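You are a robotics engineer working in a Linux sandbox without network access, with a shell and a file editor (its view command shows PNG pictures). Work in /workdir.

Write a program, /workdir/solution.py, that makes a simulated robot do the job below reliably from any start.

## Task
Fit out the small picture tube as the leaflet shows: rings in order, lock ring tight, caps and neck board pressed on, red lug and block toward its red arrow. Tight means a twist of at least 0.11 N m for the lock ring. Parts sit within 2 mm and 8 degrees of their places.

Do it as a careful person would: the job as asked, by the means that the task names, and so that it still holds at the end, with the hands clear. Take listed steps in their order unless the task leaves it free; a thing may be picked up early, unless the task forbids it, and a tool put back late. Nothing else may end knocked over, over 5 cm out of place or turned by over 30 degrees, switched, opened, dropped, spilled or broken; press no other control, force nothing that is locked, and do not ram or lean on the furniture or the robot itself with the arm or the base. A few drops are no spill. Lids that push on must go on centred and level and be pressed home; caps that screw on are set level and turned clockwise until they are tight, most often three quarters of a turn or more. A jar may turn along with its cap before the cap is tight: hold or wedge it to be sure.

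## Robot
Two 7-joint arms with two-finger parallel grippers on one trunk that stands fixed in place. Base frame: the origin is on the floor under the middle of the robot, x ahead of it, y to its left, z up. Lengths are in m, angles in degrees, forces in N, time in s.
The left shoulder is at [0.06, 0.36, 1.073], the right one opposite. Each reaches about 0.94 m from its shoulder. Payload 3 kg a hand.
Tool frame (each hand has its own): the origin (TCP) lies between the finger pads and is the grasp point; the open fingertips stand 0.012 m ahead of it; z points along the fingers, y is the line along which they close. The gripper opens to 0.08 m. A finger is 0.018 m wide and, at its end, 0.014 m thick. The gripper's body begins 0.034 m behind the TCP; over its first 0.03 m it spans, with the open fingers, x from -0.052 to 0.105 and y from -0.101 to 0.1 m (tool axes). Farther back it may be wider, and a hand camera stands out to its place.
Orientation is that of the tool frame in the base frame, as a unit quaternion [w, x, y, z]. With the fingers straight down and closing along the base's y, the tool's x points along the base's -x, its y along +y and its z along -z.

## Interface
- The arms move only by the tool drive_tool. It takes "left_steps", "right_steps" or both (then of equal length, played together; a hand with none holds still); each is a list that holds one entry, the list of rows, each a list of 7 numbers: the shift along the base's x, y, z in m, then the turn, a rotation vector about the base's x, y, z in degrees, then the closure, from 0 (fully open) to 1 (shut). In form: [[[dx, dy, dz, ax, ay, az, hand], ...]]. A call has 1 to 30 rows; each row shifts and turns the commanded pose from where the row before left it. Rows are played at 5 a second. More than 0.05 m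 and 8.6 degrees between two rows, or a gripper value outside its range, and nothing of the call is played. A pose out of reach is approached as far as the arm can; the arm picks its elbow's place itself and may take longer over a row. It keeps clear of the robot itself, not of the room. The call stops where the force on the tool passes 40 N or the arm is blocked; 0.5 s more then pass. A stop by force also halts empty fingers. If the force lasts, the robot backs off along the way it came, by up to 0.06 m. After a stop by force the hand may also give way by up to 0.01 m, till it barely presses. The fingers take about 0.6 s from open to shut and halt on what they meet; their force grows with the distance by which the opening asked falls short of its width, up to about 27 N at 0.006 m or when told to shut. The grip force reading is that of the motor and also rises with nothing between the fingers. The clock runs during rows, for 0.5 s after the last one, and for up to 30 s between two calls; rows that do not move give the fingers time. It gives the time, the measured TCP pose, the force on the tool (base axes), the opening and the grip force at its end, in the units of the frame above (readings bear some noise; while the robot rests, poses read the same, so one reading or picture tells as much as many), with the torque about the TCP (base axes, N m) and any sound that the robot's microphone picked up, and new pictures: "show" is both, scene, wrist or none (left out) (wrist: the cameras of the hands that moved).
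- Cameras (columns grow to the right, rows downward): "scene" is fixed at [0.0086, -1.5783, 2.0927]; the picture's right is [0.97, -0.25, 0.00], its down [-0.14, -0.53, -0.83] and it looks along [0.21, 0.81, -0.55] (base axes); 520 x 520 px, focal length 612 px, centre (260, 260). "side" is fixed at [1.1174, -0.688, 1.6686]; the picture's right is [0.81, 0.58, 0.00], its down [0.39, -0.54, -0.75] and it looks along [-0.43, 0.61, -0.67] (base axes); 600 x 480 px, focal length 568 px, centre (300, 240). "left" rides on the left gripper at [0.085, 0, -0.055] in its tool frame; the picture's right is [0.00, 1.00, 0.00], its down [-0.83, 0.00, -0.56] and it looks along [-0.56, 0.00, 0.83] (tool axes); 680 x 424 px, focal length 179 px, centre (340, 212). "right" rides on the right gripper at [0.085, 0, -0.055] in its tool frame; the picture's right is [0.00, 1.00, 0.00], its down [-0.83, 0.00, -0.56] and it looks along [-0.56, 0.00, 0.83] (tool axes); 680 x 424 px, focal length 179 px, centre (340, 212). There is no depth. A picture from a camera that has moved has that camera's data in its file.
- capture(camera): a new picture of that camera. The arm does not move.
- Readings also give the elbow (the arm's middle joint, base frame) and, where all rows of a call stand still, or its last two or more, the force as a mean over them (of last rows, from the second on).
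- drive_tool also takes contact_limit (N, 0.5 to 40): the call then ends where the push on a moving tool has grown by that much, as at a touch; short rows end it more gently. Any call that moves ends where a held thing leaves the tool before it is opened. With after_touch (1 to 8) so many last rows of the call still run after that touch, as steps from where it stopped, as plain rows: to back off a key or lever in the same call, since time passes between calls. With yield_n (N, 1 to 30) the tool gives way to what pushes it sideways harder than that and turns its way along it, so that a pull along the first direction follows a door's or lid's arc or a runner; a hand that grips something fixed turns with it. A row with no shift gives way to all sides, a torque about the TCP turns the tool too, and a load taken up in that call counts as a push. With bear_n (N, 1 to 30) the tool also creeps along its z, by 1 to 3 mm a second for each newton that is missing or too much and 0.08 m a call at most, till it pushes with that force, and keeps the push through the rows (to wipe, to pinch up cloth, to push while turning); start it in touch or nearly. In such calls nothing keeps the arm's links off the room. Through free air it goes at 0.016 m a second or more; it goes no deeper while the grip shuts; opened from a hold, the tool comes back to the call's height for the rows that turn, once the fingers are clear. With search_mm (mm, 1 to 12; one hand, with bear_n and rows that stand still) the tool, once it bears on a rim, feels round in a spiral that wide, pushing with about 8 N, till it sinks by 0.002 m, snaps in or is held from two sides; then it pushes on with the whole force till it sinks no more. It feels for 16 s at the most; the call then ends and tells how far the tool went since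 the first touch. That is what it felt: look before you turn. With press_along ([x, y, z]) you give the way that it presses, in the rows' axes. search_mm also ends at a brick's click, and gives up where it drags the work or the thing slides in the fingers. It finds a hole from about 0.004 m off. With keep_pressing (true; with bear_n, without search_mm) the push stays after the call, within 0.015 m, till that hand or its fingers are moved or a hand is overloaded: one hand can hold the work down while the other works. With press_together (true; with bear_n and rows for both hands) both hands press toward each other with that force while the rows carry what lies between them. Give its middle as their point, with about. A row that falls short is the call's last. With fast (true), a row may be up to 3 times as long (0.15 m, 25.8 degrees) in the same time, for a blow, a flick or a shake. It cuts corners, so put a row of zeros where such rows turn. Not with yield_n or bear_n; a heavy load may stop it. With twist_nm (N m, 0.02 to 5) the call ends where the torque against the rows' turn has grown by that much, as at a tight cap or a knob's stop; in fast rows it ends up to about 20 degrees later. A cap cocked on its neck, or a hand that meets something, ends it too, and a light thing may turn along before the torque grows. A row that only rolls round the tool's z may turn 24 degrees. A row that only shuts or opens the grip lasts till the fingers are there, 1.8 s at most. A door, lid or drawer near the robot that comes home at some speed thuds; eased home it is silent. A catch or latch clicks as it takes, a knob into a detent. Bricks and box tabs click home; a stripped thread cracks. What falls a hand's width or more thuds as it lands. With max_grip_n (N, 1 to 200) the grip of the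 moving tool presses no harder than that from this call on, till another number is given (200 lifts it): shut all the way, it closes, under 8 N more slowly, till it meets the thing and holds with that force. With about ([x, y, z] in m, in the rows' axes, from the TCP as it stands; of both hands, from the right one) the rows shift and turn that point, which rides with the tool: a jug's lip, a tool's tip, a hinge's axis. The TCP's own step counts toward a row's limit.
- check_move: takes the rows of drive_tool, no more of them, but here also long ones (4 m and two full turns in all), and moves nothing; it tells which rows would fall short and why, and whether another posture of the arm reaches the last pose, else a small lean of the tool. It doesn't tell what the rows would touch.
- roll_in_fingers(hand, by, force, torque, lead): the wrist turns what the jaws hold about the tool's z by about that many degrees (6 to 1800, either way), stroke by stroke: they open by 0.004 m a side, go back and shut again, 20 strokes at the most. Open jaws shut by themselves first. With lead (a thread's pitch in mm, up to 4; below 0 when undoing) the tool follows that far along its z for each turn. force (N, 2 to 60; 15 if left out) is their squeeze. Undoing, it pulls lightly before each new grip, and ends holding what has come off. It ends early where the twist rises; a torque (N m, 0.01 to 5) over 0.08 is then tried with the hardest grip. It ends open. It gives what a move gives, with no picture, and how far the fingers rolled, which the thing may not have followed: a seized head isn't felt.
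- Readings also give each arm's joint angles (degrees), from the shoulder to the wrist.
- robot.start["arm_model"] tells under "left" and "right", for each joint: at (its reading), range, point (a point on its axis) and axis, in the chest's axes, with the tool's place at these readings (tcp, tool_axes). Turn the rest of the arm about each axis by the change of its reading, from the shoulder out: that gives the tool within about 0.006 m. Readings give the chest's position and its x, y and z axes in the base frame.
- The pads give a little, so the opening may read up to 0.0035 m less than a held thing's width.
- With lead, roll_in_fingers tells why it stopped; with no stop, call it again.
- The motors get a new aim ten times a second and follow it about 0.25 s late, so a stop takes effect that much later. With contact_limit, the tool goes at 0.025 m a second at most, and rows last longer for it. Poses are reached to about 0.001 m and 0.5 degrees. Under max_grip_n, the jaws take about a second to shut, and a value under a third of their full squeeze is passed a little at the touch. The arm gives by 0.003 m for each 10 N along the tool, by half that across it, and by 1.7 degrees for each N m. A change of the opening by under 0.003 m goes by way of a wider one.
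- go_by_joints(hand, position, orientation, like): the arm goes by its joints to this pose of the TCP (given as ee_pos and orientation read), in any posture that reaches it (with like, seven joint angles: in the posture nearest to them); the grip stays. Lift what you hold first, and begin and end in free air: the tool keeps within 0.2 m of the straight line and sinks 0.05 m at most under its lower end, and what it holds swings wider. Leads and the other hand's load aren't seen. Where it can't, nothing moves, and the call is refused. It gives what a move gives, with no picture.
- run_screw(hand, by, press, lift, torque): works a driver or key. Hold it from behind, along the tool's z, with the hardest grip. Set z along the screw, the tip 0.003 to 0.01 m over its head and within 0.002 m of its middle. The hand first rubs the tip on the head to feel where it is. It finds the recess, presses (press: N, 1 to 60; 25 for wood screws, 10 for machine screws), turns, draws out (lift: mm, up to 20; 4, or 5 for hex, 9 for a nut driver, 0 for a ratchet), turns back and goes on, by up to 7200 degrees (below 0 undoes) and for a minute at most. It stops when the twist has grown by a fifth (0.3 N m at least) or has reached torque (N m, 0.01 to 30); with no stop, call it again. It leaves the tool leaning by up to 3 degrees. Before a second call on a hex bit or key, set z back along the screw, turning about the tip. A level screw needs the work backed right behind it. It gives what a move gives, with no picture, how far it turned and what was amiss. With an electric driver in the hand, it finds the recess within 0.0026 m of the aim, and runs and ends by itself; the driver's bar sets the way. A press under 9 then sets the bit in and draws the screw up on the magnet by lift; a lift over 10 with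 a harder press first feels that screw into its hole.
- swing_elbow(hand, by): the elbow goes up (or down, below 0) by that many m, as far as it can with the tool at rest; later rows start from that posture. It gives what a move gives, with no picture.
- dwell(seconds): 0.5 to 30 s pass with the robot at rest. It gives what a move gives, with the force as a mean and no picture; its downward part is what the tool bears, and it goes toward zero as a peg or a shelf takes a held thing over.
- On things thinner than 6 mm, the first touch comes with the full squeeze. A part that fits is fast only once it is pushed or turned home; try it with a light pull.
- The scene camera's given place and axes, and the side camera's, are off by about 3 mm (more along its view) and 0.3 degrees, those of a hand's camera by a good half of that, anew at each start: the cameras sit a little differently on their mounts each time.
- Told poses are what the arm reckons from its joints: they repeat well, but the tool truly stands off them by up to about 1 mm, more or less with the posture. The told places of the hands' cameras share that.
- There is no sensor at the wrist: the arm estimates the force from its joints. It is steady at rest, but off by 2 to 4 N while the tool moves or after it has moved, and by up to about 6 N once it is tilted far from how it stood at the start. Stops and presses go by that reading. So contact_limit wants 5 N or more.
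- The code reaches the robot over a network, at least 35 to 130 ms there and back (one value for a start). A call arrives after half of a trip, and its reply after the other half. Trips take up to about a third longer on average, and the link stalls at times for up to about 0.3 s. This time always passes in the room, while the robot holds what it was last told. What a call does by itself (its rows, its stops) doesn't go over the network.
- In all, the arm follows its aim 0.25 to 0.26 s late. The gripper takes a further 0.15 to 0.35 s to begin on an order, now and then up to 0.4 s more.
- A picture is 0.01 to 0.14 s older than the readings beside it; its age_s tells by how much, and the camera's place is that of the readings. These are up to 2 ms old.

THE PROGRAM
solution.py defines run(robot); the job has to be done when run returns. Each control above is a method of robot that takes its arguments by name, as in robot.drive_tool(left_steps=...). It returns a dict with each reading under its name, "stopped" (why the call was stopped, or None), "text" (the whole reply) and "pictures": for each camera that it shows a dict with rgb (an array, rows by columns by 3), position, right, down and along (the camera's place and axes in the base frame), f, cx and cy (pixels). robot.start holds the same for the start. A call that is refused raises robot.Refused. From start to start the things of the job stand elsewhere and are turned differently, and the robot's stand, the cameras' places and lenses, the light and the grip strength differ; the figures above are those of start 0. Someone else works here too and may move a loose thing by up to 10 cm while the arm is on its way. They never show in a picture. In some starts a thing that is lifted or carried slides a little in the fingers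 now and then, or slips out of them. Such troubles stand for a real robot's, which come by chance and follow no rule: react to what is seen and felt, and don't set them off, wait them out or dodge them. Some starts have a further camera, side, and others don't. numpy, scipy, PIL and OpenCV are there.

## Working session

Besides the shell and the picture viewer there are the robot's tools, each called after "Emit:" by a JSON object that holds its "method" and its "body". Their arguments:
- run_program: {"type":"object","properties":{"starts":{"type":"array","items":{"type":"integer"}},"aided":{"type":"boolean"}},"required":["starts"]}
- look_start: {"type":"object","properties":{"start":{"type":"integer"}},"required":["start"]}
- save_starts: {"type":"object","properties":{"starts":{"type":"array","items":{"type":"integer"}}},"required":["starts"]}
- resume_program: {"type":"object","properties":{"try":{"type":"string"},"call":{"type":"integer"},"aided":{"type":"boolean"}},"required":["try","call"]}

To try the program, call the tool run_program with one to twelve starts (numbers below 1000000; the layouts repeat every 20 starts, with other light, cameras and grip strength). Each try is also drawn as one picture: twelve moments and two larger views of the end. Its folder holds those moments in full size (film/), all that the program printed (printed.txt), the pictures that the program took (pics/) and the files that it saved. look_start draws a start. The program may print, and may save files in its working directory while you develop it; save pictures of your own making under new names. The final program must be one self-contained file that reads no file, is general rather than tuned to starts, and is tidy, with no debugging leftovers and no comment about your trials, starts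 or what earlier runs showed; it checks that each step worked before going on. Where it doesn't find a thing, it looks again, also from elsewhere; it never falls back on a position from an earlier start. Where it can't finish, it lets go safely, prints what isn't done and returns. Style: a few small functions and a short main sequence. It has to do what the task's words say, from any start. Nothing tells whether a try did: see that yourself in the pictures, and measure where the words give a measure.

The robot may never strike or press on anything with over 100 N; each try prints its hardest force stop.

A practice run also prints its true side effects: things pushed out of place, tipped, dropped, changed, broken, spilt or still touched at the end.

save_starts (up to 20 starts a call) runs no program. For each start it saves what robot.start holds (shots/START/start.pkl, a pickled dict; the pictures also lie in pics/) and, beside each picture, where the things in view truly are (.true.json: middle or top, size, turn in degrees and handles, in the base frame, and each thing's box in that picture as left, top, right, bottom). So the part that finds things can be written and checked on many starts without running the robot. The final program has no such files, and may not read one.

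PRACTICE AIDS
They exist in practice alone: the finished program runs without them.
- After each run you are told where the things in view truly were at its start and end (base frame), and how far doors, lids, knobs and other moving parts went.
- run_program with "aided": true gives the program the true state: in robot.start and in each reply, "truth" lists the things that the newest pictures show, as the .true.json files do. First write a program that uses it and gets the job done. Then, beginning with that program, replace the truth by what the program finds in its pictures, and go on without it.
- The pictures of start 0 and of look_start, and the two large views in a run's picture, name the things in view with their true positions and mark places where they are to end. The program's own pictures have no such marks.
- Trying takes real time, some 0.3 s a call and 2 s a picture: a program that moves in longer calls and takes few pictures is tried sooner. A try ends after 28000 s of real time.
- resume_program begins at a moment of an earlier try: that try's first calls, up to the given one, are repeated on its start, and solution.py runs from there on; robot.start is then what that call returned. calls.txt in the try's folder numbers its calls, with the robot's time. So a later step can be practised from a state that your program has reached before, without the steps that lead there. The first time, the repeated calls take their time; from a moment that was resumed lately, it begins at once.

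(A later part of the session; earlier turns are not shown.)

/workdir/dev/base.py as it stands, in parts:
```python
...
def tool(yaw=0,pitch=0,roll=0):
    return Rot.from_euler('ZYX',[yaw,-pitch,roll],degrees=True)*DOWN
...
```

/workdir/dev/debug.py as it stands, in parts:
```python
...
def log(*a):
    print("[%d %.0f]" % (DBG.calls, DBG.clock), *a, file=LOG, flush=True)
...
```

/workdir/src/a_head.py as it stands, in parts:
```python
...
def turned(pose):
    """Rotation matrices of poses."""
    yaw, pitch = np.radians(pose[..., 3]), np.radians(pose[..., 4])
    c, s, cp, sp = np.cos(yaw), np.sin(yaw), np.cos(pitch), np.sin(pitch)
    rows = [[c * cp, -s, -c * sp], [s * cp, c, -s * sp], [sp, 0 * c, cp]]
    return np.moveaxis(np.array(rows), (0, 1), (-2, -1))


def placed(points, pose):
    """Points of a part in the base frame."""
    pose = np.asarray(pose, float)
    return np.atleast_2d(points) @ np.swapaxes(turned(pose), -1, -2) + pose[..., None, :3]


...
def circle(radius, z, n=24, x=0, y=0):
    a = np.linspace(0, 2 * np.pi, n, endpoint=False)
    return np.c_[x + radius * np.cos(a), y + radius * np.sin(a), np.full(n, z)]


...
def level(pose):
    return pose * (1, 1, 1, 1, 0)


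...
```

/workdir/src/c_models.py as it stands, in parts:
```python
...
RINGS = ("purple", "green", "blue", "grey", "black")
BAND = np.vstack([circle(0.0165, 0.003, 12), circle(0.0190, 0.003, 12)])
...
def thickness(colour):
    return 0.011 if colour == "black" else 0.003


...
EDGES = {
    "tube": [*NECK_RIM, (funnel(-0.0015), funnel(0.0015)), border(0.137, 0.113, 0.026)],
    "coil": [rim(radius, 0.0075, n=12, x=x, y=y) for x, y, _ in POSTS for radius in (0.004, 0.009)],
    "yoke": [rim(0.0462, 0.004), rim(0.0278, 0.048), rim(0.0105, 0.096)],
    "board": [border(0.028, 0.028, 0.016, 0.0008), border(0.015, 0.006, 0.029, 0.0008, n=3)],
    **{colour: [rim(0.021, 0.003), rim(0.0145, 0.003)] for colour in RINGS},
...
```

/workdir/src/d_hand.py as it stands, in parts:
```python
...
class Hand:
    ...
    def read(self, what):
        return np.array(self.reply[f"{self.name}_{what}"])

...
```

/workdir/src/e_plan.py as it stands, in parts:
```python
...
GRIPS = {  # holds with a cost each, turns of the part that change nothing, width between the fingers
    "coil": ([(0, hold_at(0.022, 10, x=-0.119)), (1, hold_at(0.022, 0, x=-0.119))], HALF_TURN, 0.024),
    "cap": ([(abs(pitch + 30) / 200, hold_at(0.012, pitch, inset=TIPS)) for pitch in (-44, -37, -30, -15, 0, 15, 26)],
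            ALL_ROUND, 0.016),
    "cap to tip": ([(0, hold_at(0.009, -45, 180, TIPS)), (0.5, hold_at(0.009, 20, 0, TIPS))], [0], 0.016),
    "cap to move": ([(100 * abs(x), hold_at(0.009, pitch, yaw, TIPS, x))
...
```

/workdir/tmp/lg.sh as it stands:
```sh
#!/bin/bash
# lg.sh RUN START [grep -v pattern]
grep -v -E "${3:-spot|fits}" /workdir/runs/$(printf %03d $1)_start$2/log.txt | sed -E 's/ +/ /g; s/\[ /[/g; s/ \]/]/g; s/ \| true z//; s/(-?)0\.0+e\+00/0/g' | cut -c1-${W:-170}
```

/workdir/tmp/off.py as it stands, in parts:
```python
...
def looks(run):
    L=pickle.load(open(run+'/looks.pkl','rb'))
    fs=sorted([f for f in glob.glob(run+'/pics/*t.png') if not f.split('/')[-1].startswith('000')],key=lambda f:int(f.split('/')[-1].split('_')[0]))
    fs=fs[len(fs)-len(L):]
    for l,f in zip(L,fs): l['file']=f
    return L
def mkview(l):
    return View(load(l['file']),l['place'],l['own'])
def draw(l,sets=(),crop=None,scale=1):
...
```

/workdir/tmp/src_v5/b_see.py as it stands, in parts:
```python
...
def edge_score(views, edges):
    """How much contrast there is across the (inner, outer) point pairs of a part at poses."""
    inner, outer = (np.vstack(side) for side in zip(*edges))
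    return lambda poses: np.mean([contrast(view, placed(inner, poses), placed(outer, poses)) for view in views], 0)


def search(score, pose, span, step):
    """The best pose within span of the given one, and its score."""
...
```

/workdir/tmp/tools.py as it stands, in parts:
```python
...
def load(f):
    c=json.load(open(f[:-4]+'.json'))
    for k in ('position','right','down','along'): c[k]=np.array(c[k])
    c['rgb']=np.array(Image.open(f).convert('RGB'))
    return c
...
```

View /workdir/tmp/v1.png

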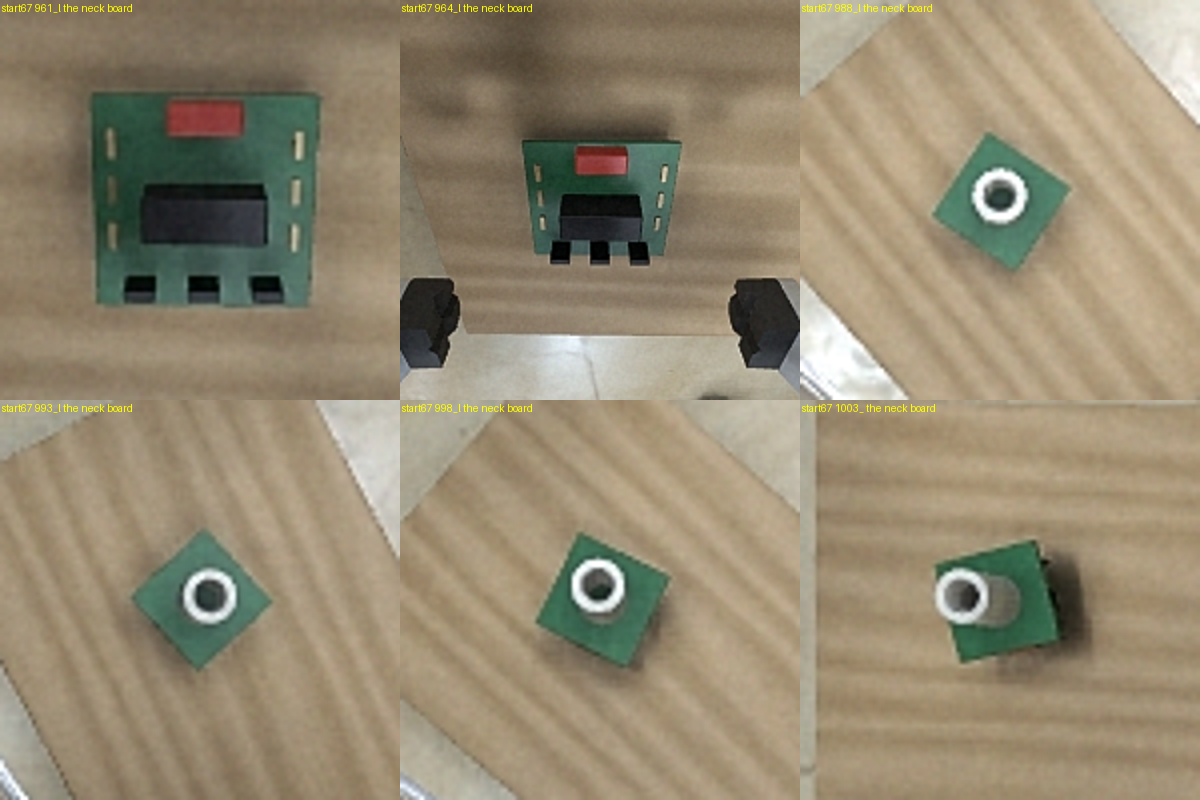

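```bash
cd /workdir; for s in 60 67; do echo "--- $s"; W=210 tmp/lg.sh 26 $s "fits|spot" | sed -n '/= the yoke/,/= a purple/p'; done; echo --- 62; W=210 tmp/lg.sh 26 62 "fits" | sed -n '/= the yoke/,/= a purple/p'; W=210 tmp/lg.sh 26 62 "fits|spot" | grep -B14 -A18 "TROUBLE a grey"
```

```text
--- 60
[174 327] ===== the yoke
[174 327] way yoke None left 0.8 [0.725 0.455 0.988 210. -45.] [0.739 0.0943 1.102 219.0625 -45.]
[185 343] fine yoke [0.7249 0.4546 0.908 -88.2188 0.] 0.72 
[185 343] way yoke None left 0.8 [0.7249 0.4546 0.988 76.7812 -45.] [0.739 0.0943 1.102 174.0625 -45.]
[194 359] fine yoke [0.7248 0.4549 0.908 -86.0625 0.] 0.65 
[199 365] took [0.0004 0. -0.0002 -0.0243 -0.112] 0.027
[207 380] in hand yoke [0. 0. 0.0061 0. 0.] 0.29
[207 380] neck [0.0021 0.001] 0.72 tube [0.7411 0.0953 0.9 9.0625 0.] 0.55 
[210 387] >> l stopped in row 23 (left hand): touch [0.7412 0.0956 1.1595 -185.7473 -45.2296] [-0.5 -1.2 -1.1]
[211 396] >> l the left tool went since the first touch: [0.0005, -0.0007, 0.0003]|stopped in row 10 (left hand): it sank and bears again, or is held from two sides [0.7416 0.0946 1.1021 -186.0795 -45.8414] [0.
[212 397] >> l stopped in row 2 (left hand): touch [0.7414 0.0949 1.1018 -186.0795 -45.8414] [0.8 0.3 0.1]
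[213 414] >> l the left tool went since the first touch: [0.0003, -0.0022, -0.0001] [0.7416 0.0929 1.102 -188.7035 -46.2796] [6.7 3.6 4.9]
[214 415] >> l stopped in row 2 (left hand): touch [0.7416 0.0929 1.102 -188.7905 -46.2841] [1.4 -0.4 0.]
[215 425] >> l the left tool went since the first touch: [-0.0013, -0.0015, 0.0004]|stopped in row 10 (left hand): it sank and bears again, or is held from two sides [0.7405 0.0915 1.1023 -190.3433 -46.4912] [-
[215 425] TROUBLE the yoke the yoke doesn't go down the neck
[215 425] ===== the yoke
[225 443] >> l stopped in row 6 (left hand): touch [0.725 0.4541 0.9886 78.7404 -45.7973] [1.8 -1.6 -1.2]
[226 444] >> l stopped in row 2 (left hand): touch [0.7246 0.4543 0.9884 78.703 -45.5473] [1.8 -0.2 -1.4]
[239 467] tube tube [0.7401 0.091 0.9 9.3125 0.] 0.46 
[239 467] way yoke None left 3.2 [0.7248 0.4549 0.988 108.9375 -45.] [0.7401 0.091 1.102 204.3125 -45.]
[248 482] fine yoke [0.725 0.4552 0.908 -89.0625 0.] 0.68 
[253 488] took [0.0002 -0.0006 -0.0003 0.3317 0.1712] 0.0268
[261 503] in hand yoke [0. 0. 0.0012 0. 0.] 0.31
[261 503] neck [-0.0001 -0.0003] 0.79 tube [0.74 0.0907 0.9 9.3125 0.] 0.56 
[266 514] yoke down [0.0002 0.0009 0.0011 0.127 -0.1482] [-0.2 3. 3.3]
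[276 530] lug yoke [0.74 0.0907 1.022 10.0625 0.] 0.84 
[276 530] ===== a purple ring
--- 67
[323 544] ===== the yoke
[323 544] way yoke None left 0.8 [0.6336 0.6689 0.988 90. -45.] [0.6548 0.2547 1.102 263.9375 -45.]
[331 559] fine yoke [0.6327 0.6719 0.908 -98.9062 0.] 0.70 
[331 559] way yoke None left 0.8 [0.6327 0.6719 0.988 -83.9062 -45.] [0.6548 0.2547 1.102 188.9375 -45.]
[339 572] fine yoke [0.6331 0.6719 0.908 -94.6875 0.] 0.74 
[344 579] took [0.0007 -0.0005 -0.0005 -0.3039 0.1735] 0.0266
[351 588] in hand yoke [0. 0. 0.0069 0. 0.] 0.35
[351 588] neck [-0.0005 -0.0018] 0.87 tube [0.6544 0.2529 0.9 173.9375 0.] 0.55 
[355 595] >> l stopped in row 19 (left hand): touch [0.6546 0.2535 1.1808 -170.8571 -45.0433] [-2.2 3.3 -2.4]
[357 609] >> l stopped in row 2 (left hand): touch [0.6534 0.2532 1.1016 -170.8571 -45.0433] [-2. 2.1 -0.2]
[358 613] >> l the left tool went since the first touch: [-0.0018, 0.0, 0.0005]|stopped in row 10 (left hand): it sank and bears again, or is held from two sides [0.6519 0.2531 1.1022 -171.5169 -45.4129] [-5.2 
[359 614] >> l stopped in row 3 (left hand): touch [0.6519 0.2531 1.1022 -171.5169 -45.4129] [-2. 0.1 -2.2]
[360 619] >> l the left tool went since the first touch: [0.0002, -0.0001, 0.0]|stopped in row 10 (left hand): it sank and bears again, or is held from two sides [0.6521 0.253 1.1022 -171.8555 -46.1357] [-4. 3.
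[360 619] TROUBLE the yoke the yoke doesn't go down the neck
[360 619] ===== the yoke
[369 632] >> l stopped in row 6 (left hand): touch [0.6332 0.672 0.9879 -79.6977 -45.0795] [0.1 -1.6 0.3]
[370 634] >> l stopped in row 2 (left hand): touch [0.6333 0.6721 0.9876 -79.7859 -45.2623] [-0.6 0.3 -0.8]
[382 650] tube tube [0.6531 0.2525 0.9 174.5 0.] 0.47 
[382 650] way yoke None left 1.0 [0.6331 0.6719 0.988 -19.6875 -45.] [0.6531 0.2525 1.102 249.5 -45.]
[390 662] fine yoke [0.633 0.6728 0.908 -92.8125 0.] 0.74 
[395 668] took [-0. 0.0002 0.0003 0.1444 0.0156] 0.0266
[402 678] in hand yoke [0. 0. -0.002 0. 0.] 0.36
[402 678] neck [0. -0.0001] 0.94 tube [0.6532 0.2525 0.9 174.5 0.] 0.58 
[407 688] yoke down [0. 0. -0.0007 0.1007 -0.0605] [0. 1.2 0.8]
[414 695] lug yoke [0.6532 0.2525 1.022 176.0938 0.] 0.92 
[414 695] ===== a purple ring
--- 62
[188 314] ===== the yoke
[188 314] way yoke None left 0.7 [0.5156 0.5052 0.988 270. -45.] [0.5377 0.1333 1.102 185.5625 -45.]
[194 325] spot yoke [0.51 0.5057 0.908 0. 0.] 0.65 
[197 327] fine yoke [0.5147 0.5053 0.908 -88.4062 0.] 0.75 
[197 327] way yoke None left 0.8 [0.5147 0.5053 0.988 46.5938 -45.] [0.5377 0.1333 1.102 50.5625 -45.]
[202 337] spot yoke [0.5098 0.5042 0.908 0. 0.] 0.66 
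[205 340] fine yoke [0.5144 0.505 0.908 -85.7812 0.] 0.69 
[210 346] took [-0.0002 -0.0002 0.0002 -0.0554 0.221] 0.0267
[212 349] >> l stopped in row 7 (left hand): the held thing left the tool [0.5132 0.5043 1.2171 49.1031 -44.1557] [-2.7 -0.4 -0.7]
[212 349] TROUBLE the yoke it slipped out of the fingers
[212 349] ===== the yoke
[225 369] tube tube [0.5372 0.1341 0.9 -84.4688 0.] 0.44 
[230 374] spot yoke [0.5082 0.5043 0.908 0. 0.] 0.85 
[230 374] way yoke None left 0.7 [0.5082 0.5043 0.988 270. -45.] [0.5372 0.1341 1.102 185.5312 -45.]
[233 378] spot yoke [0.5104 0.5077 0.908 0. 0.] 0.62 
[236 380] fine yoke [0.5072 0.5041 0.908 -77.625 0.] 0.73 
[236 380] way yoke None left 0.8 [0.5072 0.5041 0.988 267.375 -45.] [0.5372 0.1341 1.102 260.5312 -45.]
[239 384] spot yoke [0.5041 0.5072 0.908 0. 0.] 0.61 
[242 386] fine yoke [0.5076 0.5041 0.908 -76.875 0.] 0.74 
[247 392] took [-0.0004 0.0004 0.0001 -0.0765 0.0263] 0.0267
[254 401] in hand yoke [0. 0. 0.0005 0. 0.] 0.33
[254 401] neck [0.0003 0.] 0.89 tube [0.5376 0.1341 0.9 -84.4688 0.] 0.57 
[257 408] >> l stopped in row 20 (left hand): touch [0.5381 0.1345 1.1805 -99.4709 -44.9788] [-2. 0.7 -2.4]
[258 421] >> l the left tool went since the first touch: [-0.0007, -0.0006, 0.0002]|stopped in row 10 (left hand): it sank and bears again, or is held from two sides [0.5372 0.1335 1.1023 -99.146 -44.9553] [-5.
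[258 421] yoke down [-0.0004 -0.0006 0.0008 0.3228 0.0235] [-5. 1.5 -0.9]
[265 430] lug yoke [0.5376 0.1341 1.022 -83.8125 0.] 0.85 
[265 430] ===== a purple ring
[321 517] ring in hand [-0.0004 0.0004 -0.] 0.31
[321 517] neck [-0.0004 -0.0008] 0.62 tube [0.5366 0.1328 0.9 -84.4688 0.] 0.46 
[325 523] ring down [0.0007 0.0004 -0.0001 0.1775 -0.1623] [1.1 0.1 0.5]
[329 529] tamped -0.00019999999999975593 [0.6 1.4 2.]
[329 529] ===== a grey ring
[329 529] way grey None left 0.7 [0.4607 -0.2178 0.9269 135. -40.] [0.533 0.1325 1.1119 185.5312 -40.]
[337 538] fine grey [0.4621 -0.2214 0.918 0. 0.] 0.48 
[341 544] took [-0.0002 -0.0005 -0.0006 -0.0234 -0.0153] 0.0409
[348 553] ring in hand [-0.0031 0.0005 -0.] 0.26
[348 553] neck [0.0004 0.0001] 0.58 tube [0.5369 0.1329 0.9 -84.4688 0.] 0.47 
[352 557] >> l stopped in row 4 (left hand): touch [0.5367 0.1322 1.1747 -174.4536 -40.5178] [0.5 -0.4 0.6]
[353 569] >> l the left tool went since the first touch: [-0.0026, 0.0011, -0.0063]|stopped in row 10 (left hand): it sank and bears again, or is held from two sides [0.5338 0.1332 1.166 -173.9296 -40.6606] [0.
[354 570] >> l stopped in row 2 (left hand): touch [0.5338 0.1332 1.166 -173.8372 -40.7712] [0.4 -1.5 -0.8]
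[355 585] >> l the left tool went since the first touch: [0.0109, 0.0062, -0.0345]|stopped in row 10 (left hand): it sank and bears again, or is held from two sides [0.5448 0.1393 1.1315 -173.7256 -40.5298] [0.
[355 585] TROUBLE a grey ring the ring doesn't go onto the sleeve
[355 585] ===== a grey ring
[364 596] >> l stopped in row 2 (left hand): touch [0.4611 -0.2211 0.9544 -224.8314 -40.5526] [-0.4 0.5 -3.5]
[365 598] >> l stopped in row 4 (left hand): touch [0.4617 -0.2213 0.9496 -225.1492 -39.9234] [0.8 -0.9 -0.2]
[377 616] tube tube [0.5343 0.1323 0.9 -84.5625 0.] 0.46 
[377 616] way grey None left 0.8 [0.4592 -0.2192 0.9269 142.5 -40.] [0.5373 0.1344 1.1119 35.4375 -40.]
[385 624] fine grey [0.4605 -0.219 0.918 0. 0.] 0.44 
[394 632] stray grey [0.4603 -0.2188 0.9183 0. 0.] 0.72 
[398 638] took [0.0007 -0. -0. 0.1734 0.4012] 0.0394
[406 652] ring in hand [-0.0005 0.0003 -0.] 0.34
[406 652] neck [-0.0003 0.0006] 0.61 tube [0.534 0.1329 0.9 -84.5625 0.] 0.44 
[410 658] >> l stopped in row 15 (left hand): touch [0.5374 0.1357 1.1183 35.3473 -39.5743] [0.8 1.8 -0.2]
[410 658] ring down [0.0011 0.0007 0.0064 -0.0902 0.4257] [0.8 1.8 -0.2]
[414 665] >> l stopped in row 14 (left hand): touch [0.5347 0.1329 1.1034 35.4671 -40.1247] [-1.5 1.2 0.8]
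[414 665] tamped -0.0005999999999999339 [-1.5 1.2 0.8]
[414 665] ===== a green ring
[414 665] way green None left 0.7 [0.4612 -0.0871 0.9269 225. -40.] [0.5304 0.1326 1.1119 185.4375 -40.]
[422 677] fine green [0.4616 -0.084 0.918 0. 0.] 0.40 
[427 684] took [0.0007 0.0001 -0.0002 0.2776 -0.0677] 0.0409
```

```bash
cd /workdir; cat > tmp/v1.py <<'EOF'
exec(open('/workdir/tmp/off.py').read())
L=looks('/workdir/runs/026_start62')
ls=[l for l in L if l['call'] in (321,348,406)]
W=Image.new('RGB',(1320,880))
for i,l in enumerate(ls): W.paste(draw(l,crop=(230,170,450,390),scale=2),(i*440,0))
L=looks('/workdir/runs/026_start60')
ls=[l for l in L if l['call'] in (207,261)]
for i,l in enumerate(ls): W.paste(draw(l,crop=(120,0,560,424),scale=1),(i*440,440))
W.save('tmp/v1.png')
EOF
python3 tmp/v1.py; grep -h "ring in hand" runs/02[56]_start*/log.txt | sed -E 's/.*hand \[//; s/\]//' | python3 -c "
import sys,numpy as np
a=np.array([[float(x) for x in l.split()] for l in sys.stdin]); print(len(a)); np.set_printoptions(suppress=True,precision=2)
print(np.percentile(a*[1000,1000,1000,1],[0,1,5,25,50,75,95,99,100],axis=0))
print(a[np.argsort(-abs(a[:,0]))[:12]]*[1000,1000,1000,1])"; grep -h "in hand yoke" runs/02[56]_start*/log.txt | sed -E 's/ +/ /g'
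```

```text
199
[[-3.1  -1.4   0.    0.2 ]
 [-2.4  -1.   -0.    0.23]
 [-0.9  -0.8  -0.    0.25]
 [-0.3  -0.3  -0.    0.28]
 [ 0.2   0.    0.    0.32]
 [ 0.7   0.2  -0.    0.35]
 [ 2.81  0.51  0.    0.47]
 [ 3.8   1.2   0.    0.49]
 [ 4.    1.3   0.    0.5 ]]
[[ 4.    0.4  -0.    0.22]
 [ 3.9  -0.5  -0.    0.31]
 [ 3.8   0.1  -0.    0.31]
 [ 3.3   0.1  -0.    0.31]
 [ 3.3   0.1  -0.    0.35]
 [ 3.3   0.5  -0.    0.25]
 [ 3.2  -0.   -0.    0.31]
 [-3.1   0.5  -0.    0.26]
 [ 3.    0.4  -0.    0.28]
 [ 3.   -0.1  -0.    0.25]
 [ 2.9   1.3  -0.    0.32]
 [ 2.8  -0.2  -0.    0.34]]
[204 369] in hand yoke [ 0. 0. -0.0034 0. 0. ] 0.28
[212 351] in hand yoke [ 0. 0. -0.0006 0. 0. ] 0.28
[280 463] in hand yoke [ 0. 0. -0.0004 0. 0. ] 0.32
[195 322] in hand yoke [0. 0. 0.001 0. 0. ] 0.31
[201 328] in hand yoke [0. 0. 0.0006 0. 0. ] 0.34
[219 378] in hand yoke [0. 0. 0.0007 0. 0. ] 0.32
[272 453] in hand yoke [0. 0. 0.0001 0. 0. ] 0.33
[202 337] in hand yoke [0. 0. 0.0014 0. 0. ] 0.32
[197 325] in hand yoke [0. 0. 0.0003 0. 0. ] 0.31
[341 580] in hand yoke [ 0. 0. -0.0034 0. 0. ] 0.32
[372 647] in hand yoke [0. 0. 0.003 0. 0. ] 0.34
[231 405] in hand yoke [0. 0. 0.0003 0. 0. ] 0.37
[207 380] in hand yoke [0. 0. 0.0061 0. 0. ] 0.29
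[261 503] in hand yoke [0. 0. 0.0012 0. 0. ] 0.31
[283 489] in hand yoke [ 0. 0. -0.0002 0. 0. ] 0.31
[254 401] in hand yoke [0. 0. 0.0005 0. 0. ] 0.33
[245 419] in hand yoke [0. 0. 0.0022 0. 0. ] 0.38
[199 339] in hand yoke [0. 0. 0. 0. 0.] 0.35
[351 588] in hand yoke [0. 0. 0.0069 0. 0. ] 0.35
[402 678] in hand yoke [ 0. 0. -0.002 0. 0. ] 0.36
[465 847] in hand yoke [ 0. 0. -0.0007 0. 0. ] 0.34
[276 478] in hand yoke [ 0. 0. -0.0002 0. 0. ] 0.36
[378 629] in hand yoke [ 0. 0. -0.0009 0. 0. ] 0.35
[284 415] in hand yoke [0. 0. 0. 0. 0.] 0.33
```

View /workdir/tmp/v1.png

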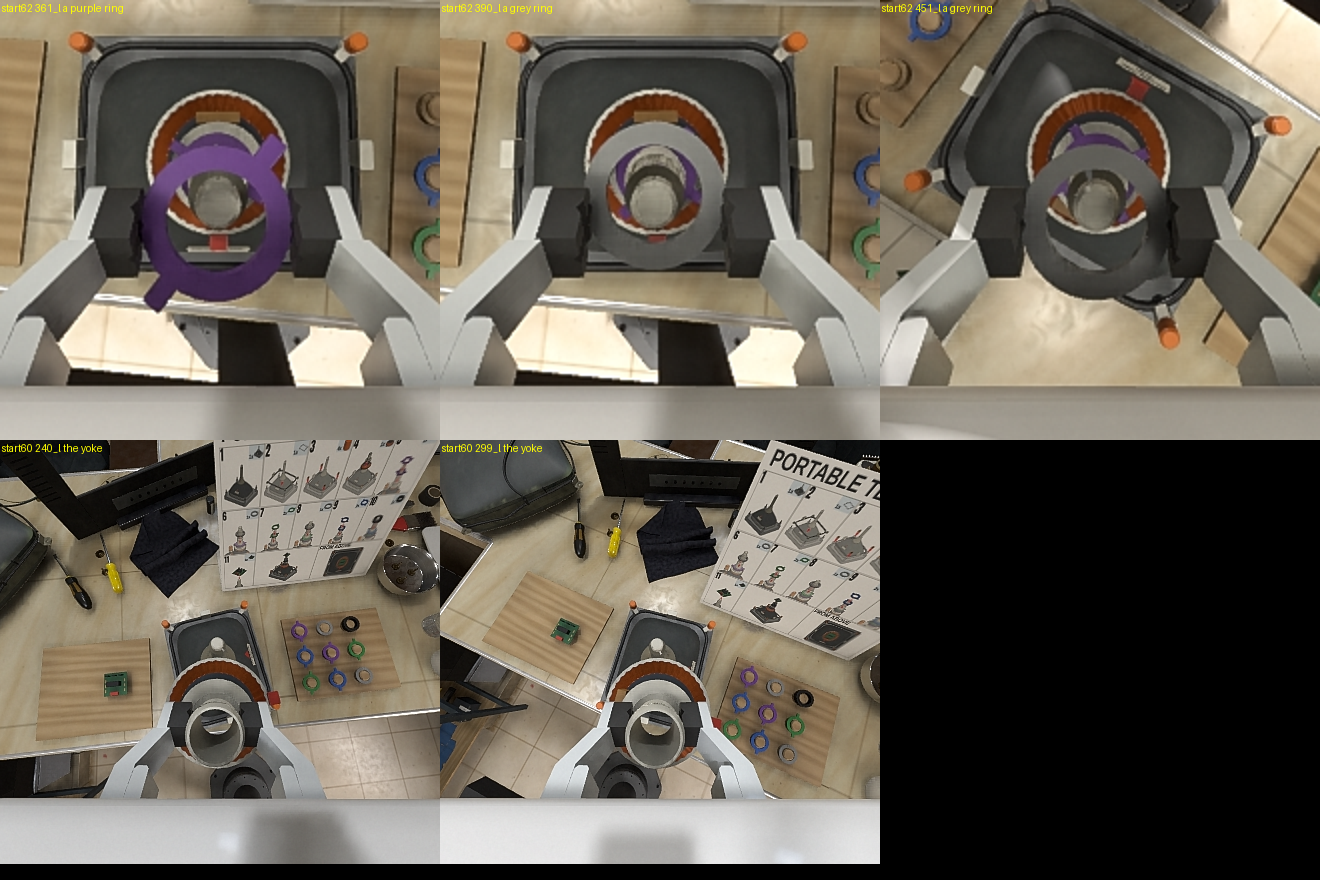

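```bash
cd /workdir; cat > tmp/r5.py <<'EOF'
exec(open('/workdir/tmp/off.py').read())
import re
S=[]
for run in sorted(glob.glob('/workdir/runs/02[56]_start*')):
    L=looks(run); log=open(run+'/log.txt').read().split('\n')
    for i,line in enumerate(log):
        m=re.match(r'\[(\d+) \d+\] ring in hand \[(.*)\] (.*)',line)
        if not m: continue
        c=int(m.group(1)); l=[l for l in L if l['call']<=c][-1]
        col=l['tag'].split()[1]
        nxt=[x for x in log[i+1:i+8]]
        k=[j for j,x in enumerate(nxt) if 'ring down' in x or 'TROUBLE' in x][0]
        touch=[re.sub(r' +',' ',x)[-75:] for x in nxt[:k] if '>>' in x]
        S.append((run[-2:],c,col,l,np.array(m.group(2).split(),float),float(m.group(3)),len(touch)))
pickle.dump(S,open('/workdir/tmp/r5.pkl','wb'))
for col in RINGS:
    a=np.array([np.r_[s[4]*1000,s[5],s[6]] for s in S if s[2]==col]); print(col,len(a),a.mean(0),a.std(0))
for s in S:
    if abs(s[4][0])>0.002 or s[6]: print(s[:3],s[4]*1000,s[5:])
EOF
python3 tmp/r5.py
```

```text
purple 44 [ 0.0932 -0.0886  0.      0.3055  0.    ] [1.0872 0.3379 0.     0.0337 0.    ]
green 44 [ 0.2659 -0.1909  0.      0.2989  0.1364] [0.8995 0.3476 0.     0.0415 0.6603]
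blue 44 [ 0.7591 -0.0227  0.      0.3395  0.0682] [1.1894 0.3267 0.     0.0311 0.3301]
grey 45 [ 0.1556 -0.0333  0.      0.296   0.1556] [1.15   0.4179 0.     0.0354 0.6652]
black 22 [0.35   0.0818 0.     0.4582 0.2727] [1.0444 0.6692 0.     0.0284 0.5378]
('40', 237, 'purple') [ 3.  -0.1 -0. ] (0.25, 0)
('40', 316, 'green') [-2.  -0.8 -0. ] (0.2, 2)
('40', 462, 'black') [ 1.2 -1.   0. ] (0.48, 1)
('43', 298, 'grey') [ 4.   0.4 -0. ] (0.22, 2)
('43', 468, 'black') [2.2 0.4 0. ] (0.42, 1)
('44', 527, 'blue') [ 2.3 -0.3 -0. ] (0.39, 0)
('48', 277, 'purple') [ 2.3 -0.6 -0. ] (0.31, 0)
('48', 308, 'grey') [ 3.   0.4 -0. ] (0.28, 0)
('49', 358, 'green') [ 2.8 -0.2 -0. ] (0.34, 0)
('51', 539, 'black') [2.3 0.7 0. ] (0.46, 0)
('52', 392, 'blue') [ 0.4 -0.3 -0. ] (0.32, 1)
('52', 443, 'black') [1.  0.4 0. ] (0.45, 1)
('60', 407, 'green') [ 2.1 -0.5 -0. ] (0.23, 0)
('61', 473, 'blue') [ 3.8  0.1 -0. ] (0.31, 0)
('61', 498, 'blue') [ 3.3  0.1 -0. ] (0.31, 0)
('61', 526, 'black') [ 0.9 -0.9  0. ] (0.44, 2)
('62', 348, 'grey') [-3.1  0.5 -0. ] (0.26, 4)
('62', 406, 'grey') [-0.5  0.3 -0. ] (0.34, 1)
('62', 517, 'blue') [ 2.4  0.2 -0. ] (0.37, 0)
('64', 305, 'purple') [-2.4 -0.2 -0. ] (0.35, 0)
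('64', 502, 'black') [0.6 0.4 0. ] (0.49, 1)
('66', 421, 'blue') [ 3.3  0.1 -0. ] (0.35, 0)
('67', 634, 'blue') [ 3.2 -0.  -0. ] (0.31, 0)
('73', 694, 'blue') [ 2.6 -0.4 -0. ] (0.35, 0)
('76', 307, 'purple') [ 3.9 -0.5 -0. ] (0.31, 0)
('79', 442, 'green') [-2.6 -1.4 -0. ] (0.25, 4)
('79', 473, 'grey') [ 3.3  0.5 -0. ] (0.25, 0)
('79', 534, 'blue') [ 2.9  1.3 -0. ] (0.32, 2)
```

```bash
cd /workdir; cat > tmp/r6.py <<'EOF'
exec(open('/workdir/tmp/off.py').read())
S=pickle.load(open('/workdir/tmp/r5.pkl','rb'))
R=[]
for run,c,col,l,d,sc,t in S:
    v=mkview(l); hold=GRIPS[col][0][0][1]; tool=l['pose']
    part=np.r_[tool[:3]-hold[:3]@turned(level(tool)).T,tool[3],0]
    sco=edge_score([v],EDGES[col])
    p,s=search(sco,part,(0.009,0.002,0.008,0,0),(0.001,0.001,0.002,1,1))
    o=(part-p)[:3]@turned(part)*1000
    R.append(np.r_[o,s])
    if abs(o[0])>2 or abs(o[2])>3 or t or abs(d[0])>0.002: print(run,c,col,d*1000,sc,t,'->',o.round(1),'%.2f'%s)
R=np.array(R); print(np.percentile(R,[0,1,5,25,50,75,95,99,100],axis=0))
EOF
python3 tmp/r6.py
```

```text
40 237 purple [ 3.  -0.1 -0. ] 0.25 0 -> [ 9.  -0.7  1.7] 0.30
40 264 purple [ 0.3  0.4 -0. ] 0.24 0 -> [ 8.5 -2.   3.1] 0.31
40 290 grey [-0.1 -0.9 -0. ] 0.26 0 -> [ 7.9 -1.2  2.2] 0.32
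40 316 green [-2.  -0.8 -0. ] 0.2 2 -> [8.7 0.8 2.3] 0.31
40 347 green [-0.4 -0.1 -0. ] 0.24 0 -> [ 7.7 -2.4  3.9] 0.31
40 375 grey [-1.3 -0.4 -0. ] 0.29 0 -> [ 8.1 -2.4  4.8] 0.32
40 403 blue [-0.2 -0.  -0. ] 0.32 0 -> [ 7.6 -0.4  5.2] 0.34
40 437 blue [ 0.6  0.2 -0. ] 0.29 0 -> [ 8.4 -0.5  4.4] 0.35
40 462 black [ 1.2 -1.   0. ] 0.48 1 -> [ 1.5 -0.8 -1.8] 0.50
43 270 purple [-0.3 -1.  -0. ] 0.27 0 -> [ 9.3 -2.6 -1.1] 0.30
43 298 grey [ 4.   0.4 -0. ] 0.22 2 -> [ 7.8 -3.9  9. ] 0.29
43 363 green [-0.  -0.6 -0. ] 0.3 0 -> [ 8.7  1.4 -0.3] 0.33
43 389 grey [-0.1 -0.9 -0. ] 0.26 0 -> [ 8.3 -1.3  2.9] 0.31
43 468 black [2.2 0.4 0. ] 0.42 1 -> [ 2.6 -0.6 -6.4] 0.48
44 339 purple [-0.7  0.1 -0. ] 0.31 0 -> [ 7.8 -1.3  6. ] 0.35
44 366 grey [-0.4  0.1 -0. ] 0.3 0 -> [ 7.5 -3.5  3.5] 0.34
44 428 green [ 0.4  0.1 -0. ] 0.34 0 -> [ 8.3 -2.6  7.4] 0.35
44 492 grey [-0.6  0.2 -0. ] 0.31 0 -> [ 7.2 -2.7 10.2] 0.33
44 527 blue [ 2.3 -0.3 -0. ] 0.39 0 -> [2.1 0.  1.6] 0.42
44 592 black [-0.6  0.4  0. ] 0.48 0 -> [ 1.4  0.3 -4.8] 0.52
45 281 grey [ 0.1 -0.6 -0. ] 0.3 0 -> [ 7.2 -3.2  8.3] 0.31
48 277 purple [ 2.3 -0.6 -0. ] 0.31 0 -> [ 1.5 -0.1  2.9] 0.33
48 308 grey [ 3.   0.4 -0. ] 0.28 0 -> [10.4 -3.   8.2] 0.31
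48 348 green [ 0.7  0.1 -0. ] 0.32 0 -> [-0.2  0.1  3.1] 0.35
49 278 purple [-0.7 -0.3 -0. ] 0.32 0 -> [ 9.2 -2.1  3.2] 0.34
49 305 grey [-0.4 -0.6 -0. ] 0.33 0 -> [ 9.8 -1.5  3.3] 0.34
49 358 green [ 2.8 -0.2 -0. ] 0.34 0 -> [ 2.6 -0.1  1.1] 0.35
51 303 purple [ 0.2  0.  -0. ] 0.28 0 -> [6.1 0.8 8.4] 0.32
51 331 purple [ 0.3  0.1 -0. ] 0.28 0 -> [ 6.8 -1.3 11. ] 0.32
51 355 grey [ 0.3 -0.  -0. ] 0.27 0 -> [ 6.7 -1.8 11.3] 0.35
51 392 green [ 0.1 -0.  -0. ] 0.29 0 -> [ 7.  -1.2 11.4] 0.31
51 429 green [ 0.2  0.1 -0. ] 0.29 0 -> [ 9.3  1.7 -1.5] 0.35
51 456 grey [ 0.6  0.2 -0. ] 0.27 0 -> [ 6.6 -0.8 11.7] 0.33
51 539 black [2.3 0.7 0. ] 0.46 0 -> [ 2.4  0.  -3.9] 0.49
52 230 purple [ 0.3 -0.5 -0. ] 0.26 0 -> [6.  0.3 9.5] 0.33
52 257 purple [-0.1 -0.3 -0. ] 0.26 0 -> [7.7 0.  1.2] 0.32
52 284 grey [ 0.9 -0.8 -0. ] 0.26 0 -> [ 7.1 -1.7  7.9] 0.34
52 312 green [ 0.3 -0.3 -0. ] 0.24 0 -> [ 6.1 -0.2  9. ] 0.32
52 338 green [-0.1 -0.5 -0. ] 0.25 0 -> [ 8.3 -0.9  0.1] 0.36
52 364 grey [-0.8 -0.1 -0. ] 0.28 0 -> [ 6.3 -1.5  8.6] 0.36
52 392 blue [ 0.4 -0.3 -0. ] 0.32 1 -> [ 8.7  1.3 -0.9] 0.35
52 416 blue [ 0.3 -0.1 -0. ] 0.3 0 -> [ 9.4  0.7 -3.2] 0.35
52 443 black [1.  0.4 0. ] 0.45 1 -> [ 1.8 -1.  -2.9] 0.49
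55 260 purple [ 0.6  0.4 -0. ] 0.29 0 -> [ 8.8 -1.4 -0.4] 0.35
55 291 grey [ 0.6  0.1 -0. ] 0.29 0 -> [ 9.5 -1.9  3. ] 0.32
55 380 grey [ 0.   0.4 -0. ] 0.32 0 -> [ 7.9 -3.   6.6] 0.32
55 468 black [-0.4 -0.3  0. ] 0.48 0 -> [ 1.7  0.1 -5.5] 0.51
57 397 purple [-0.7 -0.3 -0. ] 0.28 0 -> [ 9.  -1.2  3.9] 0.32
57 425 grey [-0.6  0.2 -0. ] 0.28 0 -> [ 8.8 -1.3  5.1] 0.34
57 479 green [ 1.4 -0.2 -0. ] 0.26 0 -> [10.  -0.8  2.6] 0.34
41 401 purple [ 0.6  0.6 -0. ] 0.28 0 -> [7.  0.5 4.6] 0.34
41 426 purple [-0.5  0.2 -0. ] 0.27 0 -> [7.4 0.  1.4] 0.35
41 463 grey [ 0.7  0.6 -0. ] 0.28 0 -> [7.9 0.  1.9] 0.35
41 490 green [ 0.9  0.3 -0. ] 0.28 0 -> [8.5 0.3 1.1] 0.33
41 527 green [-0.2  0.  -0. ] 0.27 0 -> [8.3 0.5 0.6] 0.36
41 555 grey [ 1.9  1.2 -0. ] 0.27 0 -> [ 8.7 -2.4  9.4] 0.33
41 592 blue [ 0.2  0.2 -0. ] 0.35 0 -> [8.4 0.6 0.2] 0.35
49 288 purple [ 0.1  0.2 -0. ] 0.31 0 -> [9.  0.3 2.5] 0.33
49 316 grey [ 0.3 -0.3 -0. ] 0.32 0 -> [ 8.  -4.  10.1] 0.34
49 396 grey [-0.2 -0.  -0. ] 0.33 0 -> [ 6.5 -3.1 10.5] 0.35
60 293 purple [-0.2 -0.6 -0. ] 0.28 0 -> [ 5.9 -0.2 11.4] 0.32
60 321 purple [-1.5 -0.5 -0. ] 0.29 0 -> [ 9.1 -1.2  2.2] 0.32
60 349 grey [-0.4 -0.2 -0. ] 0.26 0 -> [ 6.1  0.2 11.1] 0.35
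60 377 green [ 0.5 -0.6 -0. ] 0.25 0 -> [9.6 1.  0.5] 0.32
60 407 green [ 2.1 -0.5 -0. ] 0.23 0 -> [ 2.2 -0.3  3.9] 0.29
60 431 grey [ 0.6 -0.6 -0. ] 0.28 0 -> [ 6.9 -0.1  8.9] 0.33
60 458 blue [-0.  -0.5 -0. ] 0.32 0 -> [ 8.1 -1.1  3.8] 0.34
60 486 blue [ 1.8 -1.  -0. ] 0.24 0 -> [ 1.7 -0.6  5.6] 0.32
60 514 black [ 0.9 -0.4  0. ] 0.45 0 -> [ 2.4 -0.3 -4.4] 0.49
61 313 purple [-0.6  0.2 -0. ] 0.27 0 -> [ 5.8 -0.8 10.4] 0.32
61 340 purple [ 0.4  0.  -0. ] 0.27 0 -> [ 8.2 -0.3  0.1] 0.32
61 368 grey [ 0.  0. -0.] 0.24 0 -> [8.  0.9 2.4] 0.31
61 394 green [-0.3  0.1 -0. ] 0.25 0 -> [7.9 0.4 3.4] 0.32
61 419 green [ 1.5 -0.3 -0. ] 0.27 0 -> [9.  1.8 1.5] 0.31
61 445 grey [-0.3 -0.1 -0. ] 0.26 0 -> [7.9 0.5 1.8] 0.31
61 473 blue [ 3.8  0.1 -0. ] 0.31 0 -> [3.7 0.2 1.4] 0.32
61 498 blue [ 3.3  0.1 -0. ] 0.31 0 -> [3.2 0.2 1.1] 0.32
61 526 black [ 0.9 -0.9  0. ] 0.44 2 -> [ 1.4 -0.2 -3.4] 0.50
62 321 purple [-0.4  0.4 -0. ] 0.31 0 -> [9.5 1.3 1.1] 0.35
62 348 grey [-3.1  0.5 -0. ] 0.26 4 -> [6.2 0.7 6.1] 0.38
62 406 grey [-0.5  0.3 -0. ] 0.34 1 -> [-0.7  0.1  1.4] 0.35
62 460 green [ 1.  -0.3 -0. ] 0.32 0 -> [ 9.6 -0.2  0.3] 0.36
62 517 blue [ 2.4  0.2 -0. ] 0.37 0 -> [2.2 0.1 1.9] 0.39
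62 572 black [-0.1 -1.   0. ] 0.4 0 -> [ 1.3 -0.1 -5.6] 0.42
64 305 purple [-2.4 -0.2 -0. ] 0.35 0 -> [ 9.4  1.  -0.8] 0.37
64 502 black [0.6 0.4 0. ] 0.49 1 -> [ 1.1  0.4 -2. ] 0.52
66 259 purple [-0.7  0.1 -0. ] 0.32 0 -> [ 9.  -1.3  2.6] 0.34
66 286 grey [ 0.4  0.1 -0. ] 0.32 0 -> [ 9.  -0.9  4.9] 0.36
66 421 blue [ 3.3  0.1 -0. ] 0.35 0 -> [2.9 0.1 1.3] 0.36
67 434 purple [-1.4 -0.  -0. ] 0.3 0 -> [ 6.3 -0.  11.9] 0.35
67 471 purple [ 0.2  0.2 -0. ] 0.26 0 -> [9.6 1.1 3. ] 0.34
67 507 grey [ 1.6 -0.6 -0. ] 0.24 0 -> [ 9.6 -0.4  3.6] 0.33
67 535 green [ 0.3 -0.5 -0. ] 0.26 0 -> [ 9.7 -1.1  2.3] 0.33
67 571 green [ 0.3  0.1 -0. ] 0.25 0 -> [9.  0.1 1.4] 0.35
67 599 grey [-0.1  0.2 -0. ] 0.3 0 -> [ 9.1 -0.4  4. ] 0.35
67 634 blue [ 3.2 -0.  -0. ] 0.31 0 -> [2.8 0.  2.9] 0.35
67 690 black [-0.5  0.   0. ] 0.47 0 -> [ 0.9 -0.4 -4.2] 0.50
73 694 blue [ 2.6 -0.4 -0. ] 0.35 0 -> [ 2.2 -0.2  1.4] 0.36
73 759 black [-0.1  1.3  0. ] 0.39 0 -> [ 0.8  0.6 -3.5] 0.40
76 307 purple [ 3.9 -0.5 -0. ] 0.31 0 -> [ 3.3 -0.1  2.5] 0.34
76 338 purple [ 0.1 -0.3 -0. ] 0.31 0 -> [ 7.9 -4.   7.8] 0.32
76 392 green [ 1.1  0.1 -0. ] 0.31 0 -> [-0.3 -0.   3.1] 0.35
76 418 green [-0.9 -0.3 -0. ] 0.33 0 -> [ 8.3 -0.7  1.4] 0.37
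76 548 black [1.1 0.8 0. ] 0.43 0 -> [ 2.3  0.2 -3.8] 0.48
77 409 purple [-0.2 -0.3 -0. ] 0.28 0 -> [ 6.1  0.3 11.3] 0.34
77 437 purple [-1.1  0.1 -0. ] 0.28 0 -> [ 9.1 -1.2  3. ] 0.32
77 462 grey [-0.2 -0.1 -0. ] 0.28 0 -> [ 9.4 -1.6  0.3] 0.35
77 486 green [-0.5 -0.2 -0. ] 0.27 0 -> [ 9.7 -1.8  1.3] 0.32
77 514 green [ 0.7 -0.4 -0. ] 0.28 0 -> [ 9.3 -2.   2.3] 0.35
77 565 blue [-0.1  0.2 -0. ] 0.32 0 -> [ 9.5 -0.8 -0.3] 0.33
77 592 blue [ 1.2 -0.4 -0. ] 0.31 0 -> [ 9.5 -1.2  0.1] 0.35
79 442 green [-2.6 -1.4 -0. ] 0.25 4 -> [2.4 0.3 8. ] 0.40
79 473 grey [ 3.3  0.5 -0. ] 0.25 0 -> [2.7 0.7 1.7] 0.28
79 534 blue [ 2.9  1.3 -0. ] 0.32 2 -> [0.9 0.4 5.1] 0.45
79 573 black [ 2.  -0.1  0. ] 0.5 0 -> [ 2.3  0.6 -4.4] 0.54
[[-1.4836 -4.0307 -6.375   0.2762]
 [-1.2167 -3.8679 -5.5012  0.29  ]
 [-0.9801 -2.6348 -3.4438  0.3102]
 [-0.1885 -0.6663  1.125   0.3286]
 [ 2.0909 -0.0782  1.8125  0.347 ]
 [ 7.9829  0.2124  3.      0.3733]
 [ 9.526   0.7862 10.2625  0.4932]
 [ 9.8191  1.3707 11.4437  0.5218]
 [10.4305  1.7606 11.875   0.5357]]
```

```bash
cd /workdir; cat > tmp/r6.py <<'EOF'
exec(open('/workdir/tmp/off.py').read())
S=pickle.load(open('/workdir/tmp/r5.pkl','rb'))
R=[]; lam=float(sys.argv[1]); ims=[]
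for run,c,col,l,d,sc,t in S:
    v=mkview(l); hold=GRIPS[col][0][0][1]; tool=l['pose']
    part=np.r_[tool[:3]-hold[:3]@turned(level(tool)).T,tool[3],0]
    e=edge_score([v],EDGES[col]); light=np.log(v.rgb+7)
    B=BAND+(0,0,thickness(col)-0.003)
    sco=lambda poses: e(poses)-lam*np.nanstd(v.read(light,placed(B,poses)),1).mean(1)
    p,s=search(sco,part,(0.008,0.008,0.008,0,0),(0.001,0.001,0.002,1,1))
    o=(part-p)[:3]@turned(part)*1000
    R.append(np.r_[o,s])
    if abs(o[0])>2 or abs(o[2])>4 or t or abs(d[0])>0.002:
        print(run,c,col,d*1000,sc,t,'->',o.round(1),'%.2f'%s)
        ims.append(draw(l,[placed(np.vstack([circle(0.021,0.003),circle(0.0145,0.003)]),p)],crop=(275,210,405,340),scale=1.6))
R=np.array(R); print(np.percentile(R,[0,1,5,25,50,75,95,99,100],axis=0))
W=Image.new('RGB',(208*7,208*5))
for i,im in enumerate(ims[:35]): W.paste(im,(i%7*208,i//7*208))
W.save('tmp/v1.png')
EOF
python3 tmp/r6.py 0.5 2>&1 | grep -v Warn
```

```text
40 237 purple [ 3.  -0.1 -0. ] 0.25 0 -> [2.4 0.  2.9] 0.17
40 316 green [-2.  -0.8 -0. ] 0.2 2 -> [-0.5 -0.1  8.2] 0.18
40 347 green [-0.4 -0.1 -0. ] 0.24 0 -> [ 7.3 -0.5  6.4] 0.16
40 462 black [ 1.2 -1.   0. ] 0.48 1 -> [ 0.  -1.1  1.6] 0.33
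43 298 grey [ 4.   0.4 -0. ] 0.22 2 -> [ 2.3 -0.6  3.3] 0.14
43 468 black [2.2 0.4 0. ] 0.42 1 -> [ 0.8 -1.4  3.5] 0.29
44 527 blue [ 2.3 -0.3 -0. ] 0.39 0 -> [2.1 0.  1.6] 0.28
48 277 purple [ 2.3 -0.6 -0. ] 0.31 0 -> [ 1.4 -0.2  3.1] 0.17
48 308 grey [ 3.   0.4 -0. ] 0.28 0 -> [2.8 0.2 1.6] 0.16
49 358 green [ 2.8 -0.2 -0. ] 0.34 0 -> [ 2.6 -0.1  1.2] 0.23
51 539 black [2.3 0.7 0. ] 0.46 0 -> [ 2.2  0.3 -2. ] 0.36
52 230 purple [ 0.3 -0.5 -0. ] 0.26 0 -> [6.6 0.3 6.9] 0.15
52 257 purple [-0.1 -0.3 -0. ] 0.26 0 -> [ 5.3 -1.1  9.7] 0.18
52 284 grey [ 0.9 -0.8 -0. ] 0.26 0 -> [ 7.1 -1.7  7.9] 0.16
52 312 green [ 0.3 -0.3 -0. ] 0.24 0 -> [6.1 0.4 7.8] 0.16
52 338 green [-0.1 -0.5 -0. ] 0.25 0 -> [ 8.1 -0.6  0.3] 0.18
52 364 grey [-0.8 -0.1 -0. ] 0.28 0 -> [ 6.4 -0.6  6.4] 0.17
52 392 blue [ 0.4 -0.3 -0. ] 0.32 1 -> [-0.2 -0.2  1.9] 0.16
52 443 black [1.  0.4 0. ] 0.45 1 -> [-0.4 -1.   3.4] 0.32
57 397 purple [-0.7 -0.3 -0. ] 0.28 0 -> [8.6 1.  6.3] 0.15
41 463 grey [ 0.7  0.6 -0. ] 0.28 0 -> [-0.1  0.2  4.6] 0.18
41 490 green [ 0.9  0.3 -0. ] 0.28 0 -> [8.3 0.3 1.6] 0.17
41 527 green [-0.2  0.  -0. ] 0.27 0 -> [7.6 2.9 5.4] 0.18
41 555 grey [ 1.9  1.2 -0. ] 0.27 0 -> [0.9 0.3 5.1] 0.17
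60 349 grey [-0.4 -0.2 -0. ] 0.26 0 -> [ 5.8  0.5 11.8] 0.20
60 377 green [ 0.5 -0.6 -0. ] 0.25 0 -> [ 6.9  2.3 10.4] 0.15
60 407 green [ 2.1 -0.5 -0. ] 0.23 0 -> [ 2.2 -0.3  4.1] 0.17
60 431 grey [ 0.6 -0.6 -0. ] 0.28 0 -> [6.8 1.5 9.2] 0.18
60 486 blue [ 1.8 -1.  -0. ] 0.24 0 -> [ 1.7 -0.6  5.6] 0.20
60 514 black [ 0.9 -0.4  0. ] 0.45 0 -> [ 2.4 -0.4 -4.1] 0.33
61 368 grey [ 0.  0. -0.] 0.24 0 -> [7.  2.8 6.6] 0.15
61 394 green [-0.3  0.1 -0. ] 0.25 0 -> [ 5.7 -0.5  9.1] 0.16
61 419 green [ 1.5 -0.3 -0. ] 0.27 0 -> [8.4 2.1 3.8] 0.17
61 445 grey [-0.3 -0.1 -0. ] 0.26 0 -> [ 0.   0.2 -5.7] 0.16
61 473 blue [ 3.8  0.1 -0. ] 0.31 0 -> [3.6 0.2 1.4] 0.18
61 498 blue [ 3.3  0.1 -0. ] 0.31 0 -> [ 3.  -0.1  3.9] 0.18
61 526 black [ 0.9 -0.9  0. ] 0.44 2 -> [ 0.9 -0.5 -1.9] 0.32
62 348 grey [-3.1  0.5 -0. ] 0.26 4 -> [6.2 0.5 7. ] 0.25
62 406 grey [-0.5  0.3 -0. ] 0.34 1 -> [-0.7  0.2  1.5] 0.23
62 517 blue [ 2.4  0.2 -0. ] 0.37 0 -> [2.2 0.1 1.9] 0.21
64 305 purple [-2.4 -0.2 -0. ] 0.35 0 -> [-3.   0.2  2.4] 0.26
64 502 black [0.6 0.4 0. ] 0.49 1 -> [ 0.9  0.4 -1.6] 0.37
66 421 blue [ 3.3  0.1 -0. ] 0.35 0 -> [2.8 0.1 1.6] 0.24
67 507 grey [ 1.6 -0.6 -0. ] 0.24 0 -> [ 2.5 -0.   5.7] 0.15
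67 571 green [ 0.3  0.1 -0. ] 0.25 0 -> [8.7 2.3 4.8] 0.17
67 599 grey [-0.1  0.2 -0. ] 0.3 0 -> [-0.5 -0.2  5.4] 0.22
67 634 blue [ 3.2 -0.  -0. ] 0.31 0 -> [2.8 0.  2.9] 0.22
73 694 blue [ 2.6 -0.4 -0. ] 0.35 0 -> [ 2.  -0.4  1.9] 0.20
73 759 black [-0.1  1.3  0. ] 0.39 0 -> [10.3  0.7  9.7] 0.33
76 307 purple [ 3.9 -0.5 -0. ] 0.31 0 -> [ 3.3 -0.1  2.5] 0.21
76 548 black [1.1 0.8 0. ] 0.43 0 -> [ 2.1  0.2 -3.1] 0.32
79 442 green [-2.6 -1.4 -0. ] 0.25 4 -> [2.5 0.2 7.6] 0.26
79 473 grey [ 3.3  0.5 -0. ] 0.25 0 -> [2.6 0.7 2. ] 0.17
79 506 blue [ 1.6  0.4 -0. ] 0.38 0 -> [0.7 0.1 4.1] 0.29
79 534 blue [ 2.9  1.3 -0. ] 0.32 2 -> [0.9 0.3 5.4] 0.31
[[-3.0015 -1.672  -5.6875  0.1399]
 [-1.4898 -1.1148 -3.8187  0.1454]
 [-1.1846 -0.6347 -2.025   0.1552]
 [-0.5542 -0.2254  1.25    0.1775]
 [-0.1593 -0.0306  1.8125  0.2118]
 [ 0.7609  0.1608  2.6563  0.2473]
 [ 6.8933  0.6526  7.0625  0.3324]
 [ 8.5705  2.3061  9.7625  0.3584]
 [10.2783  2.875  11.8125  0.3845]]
```

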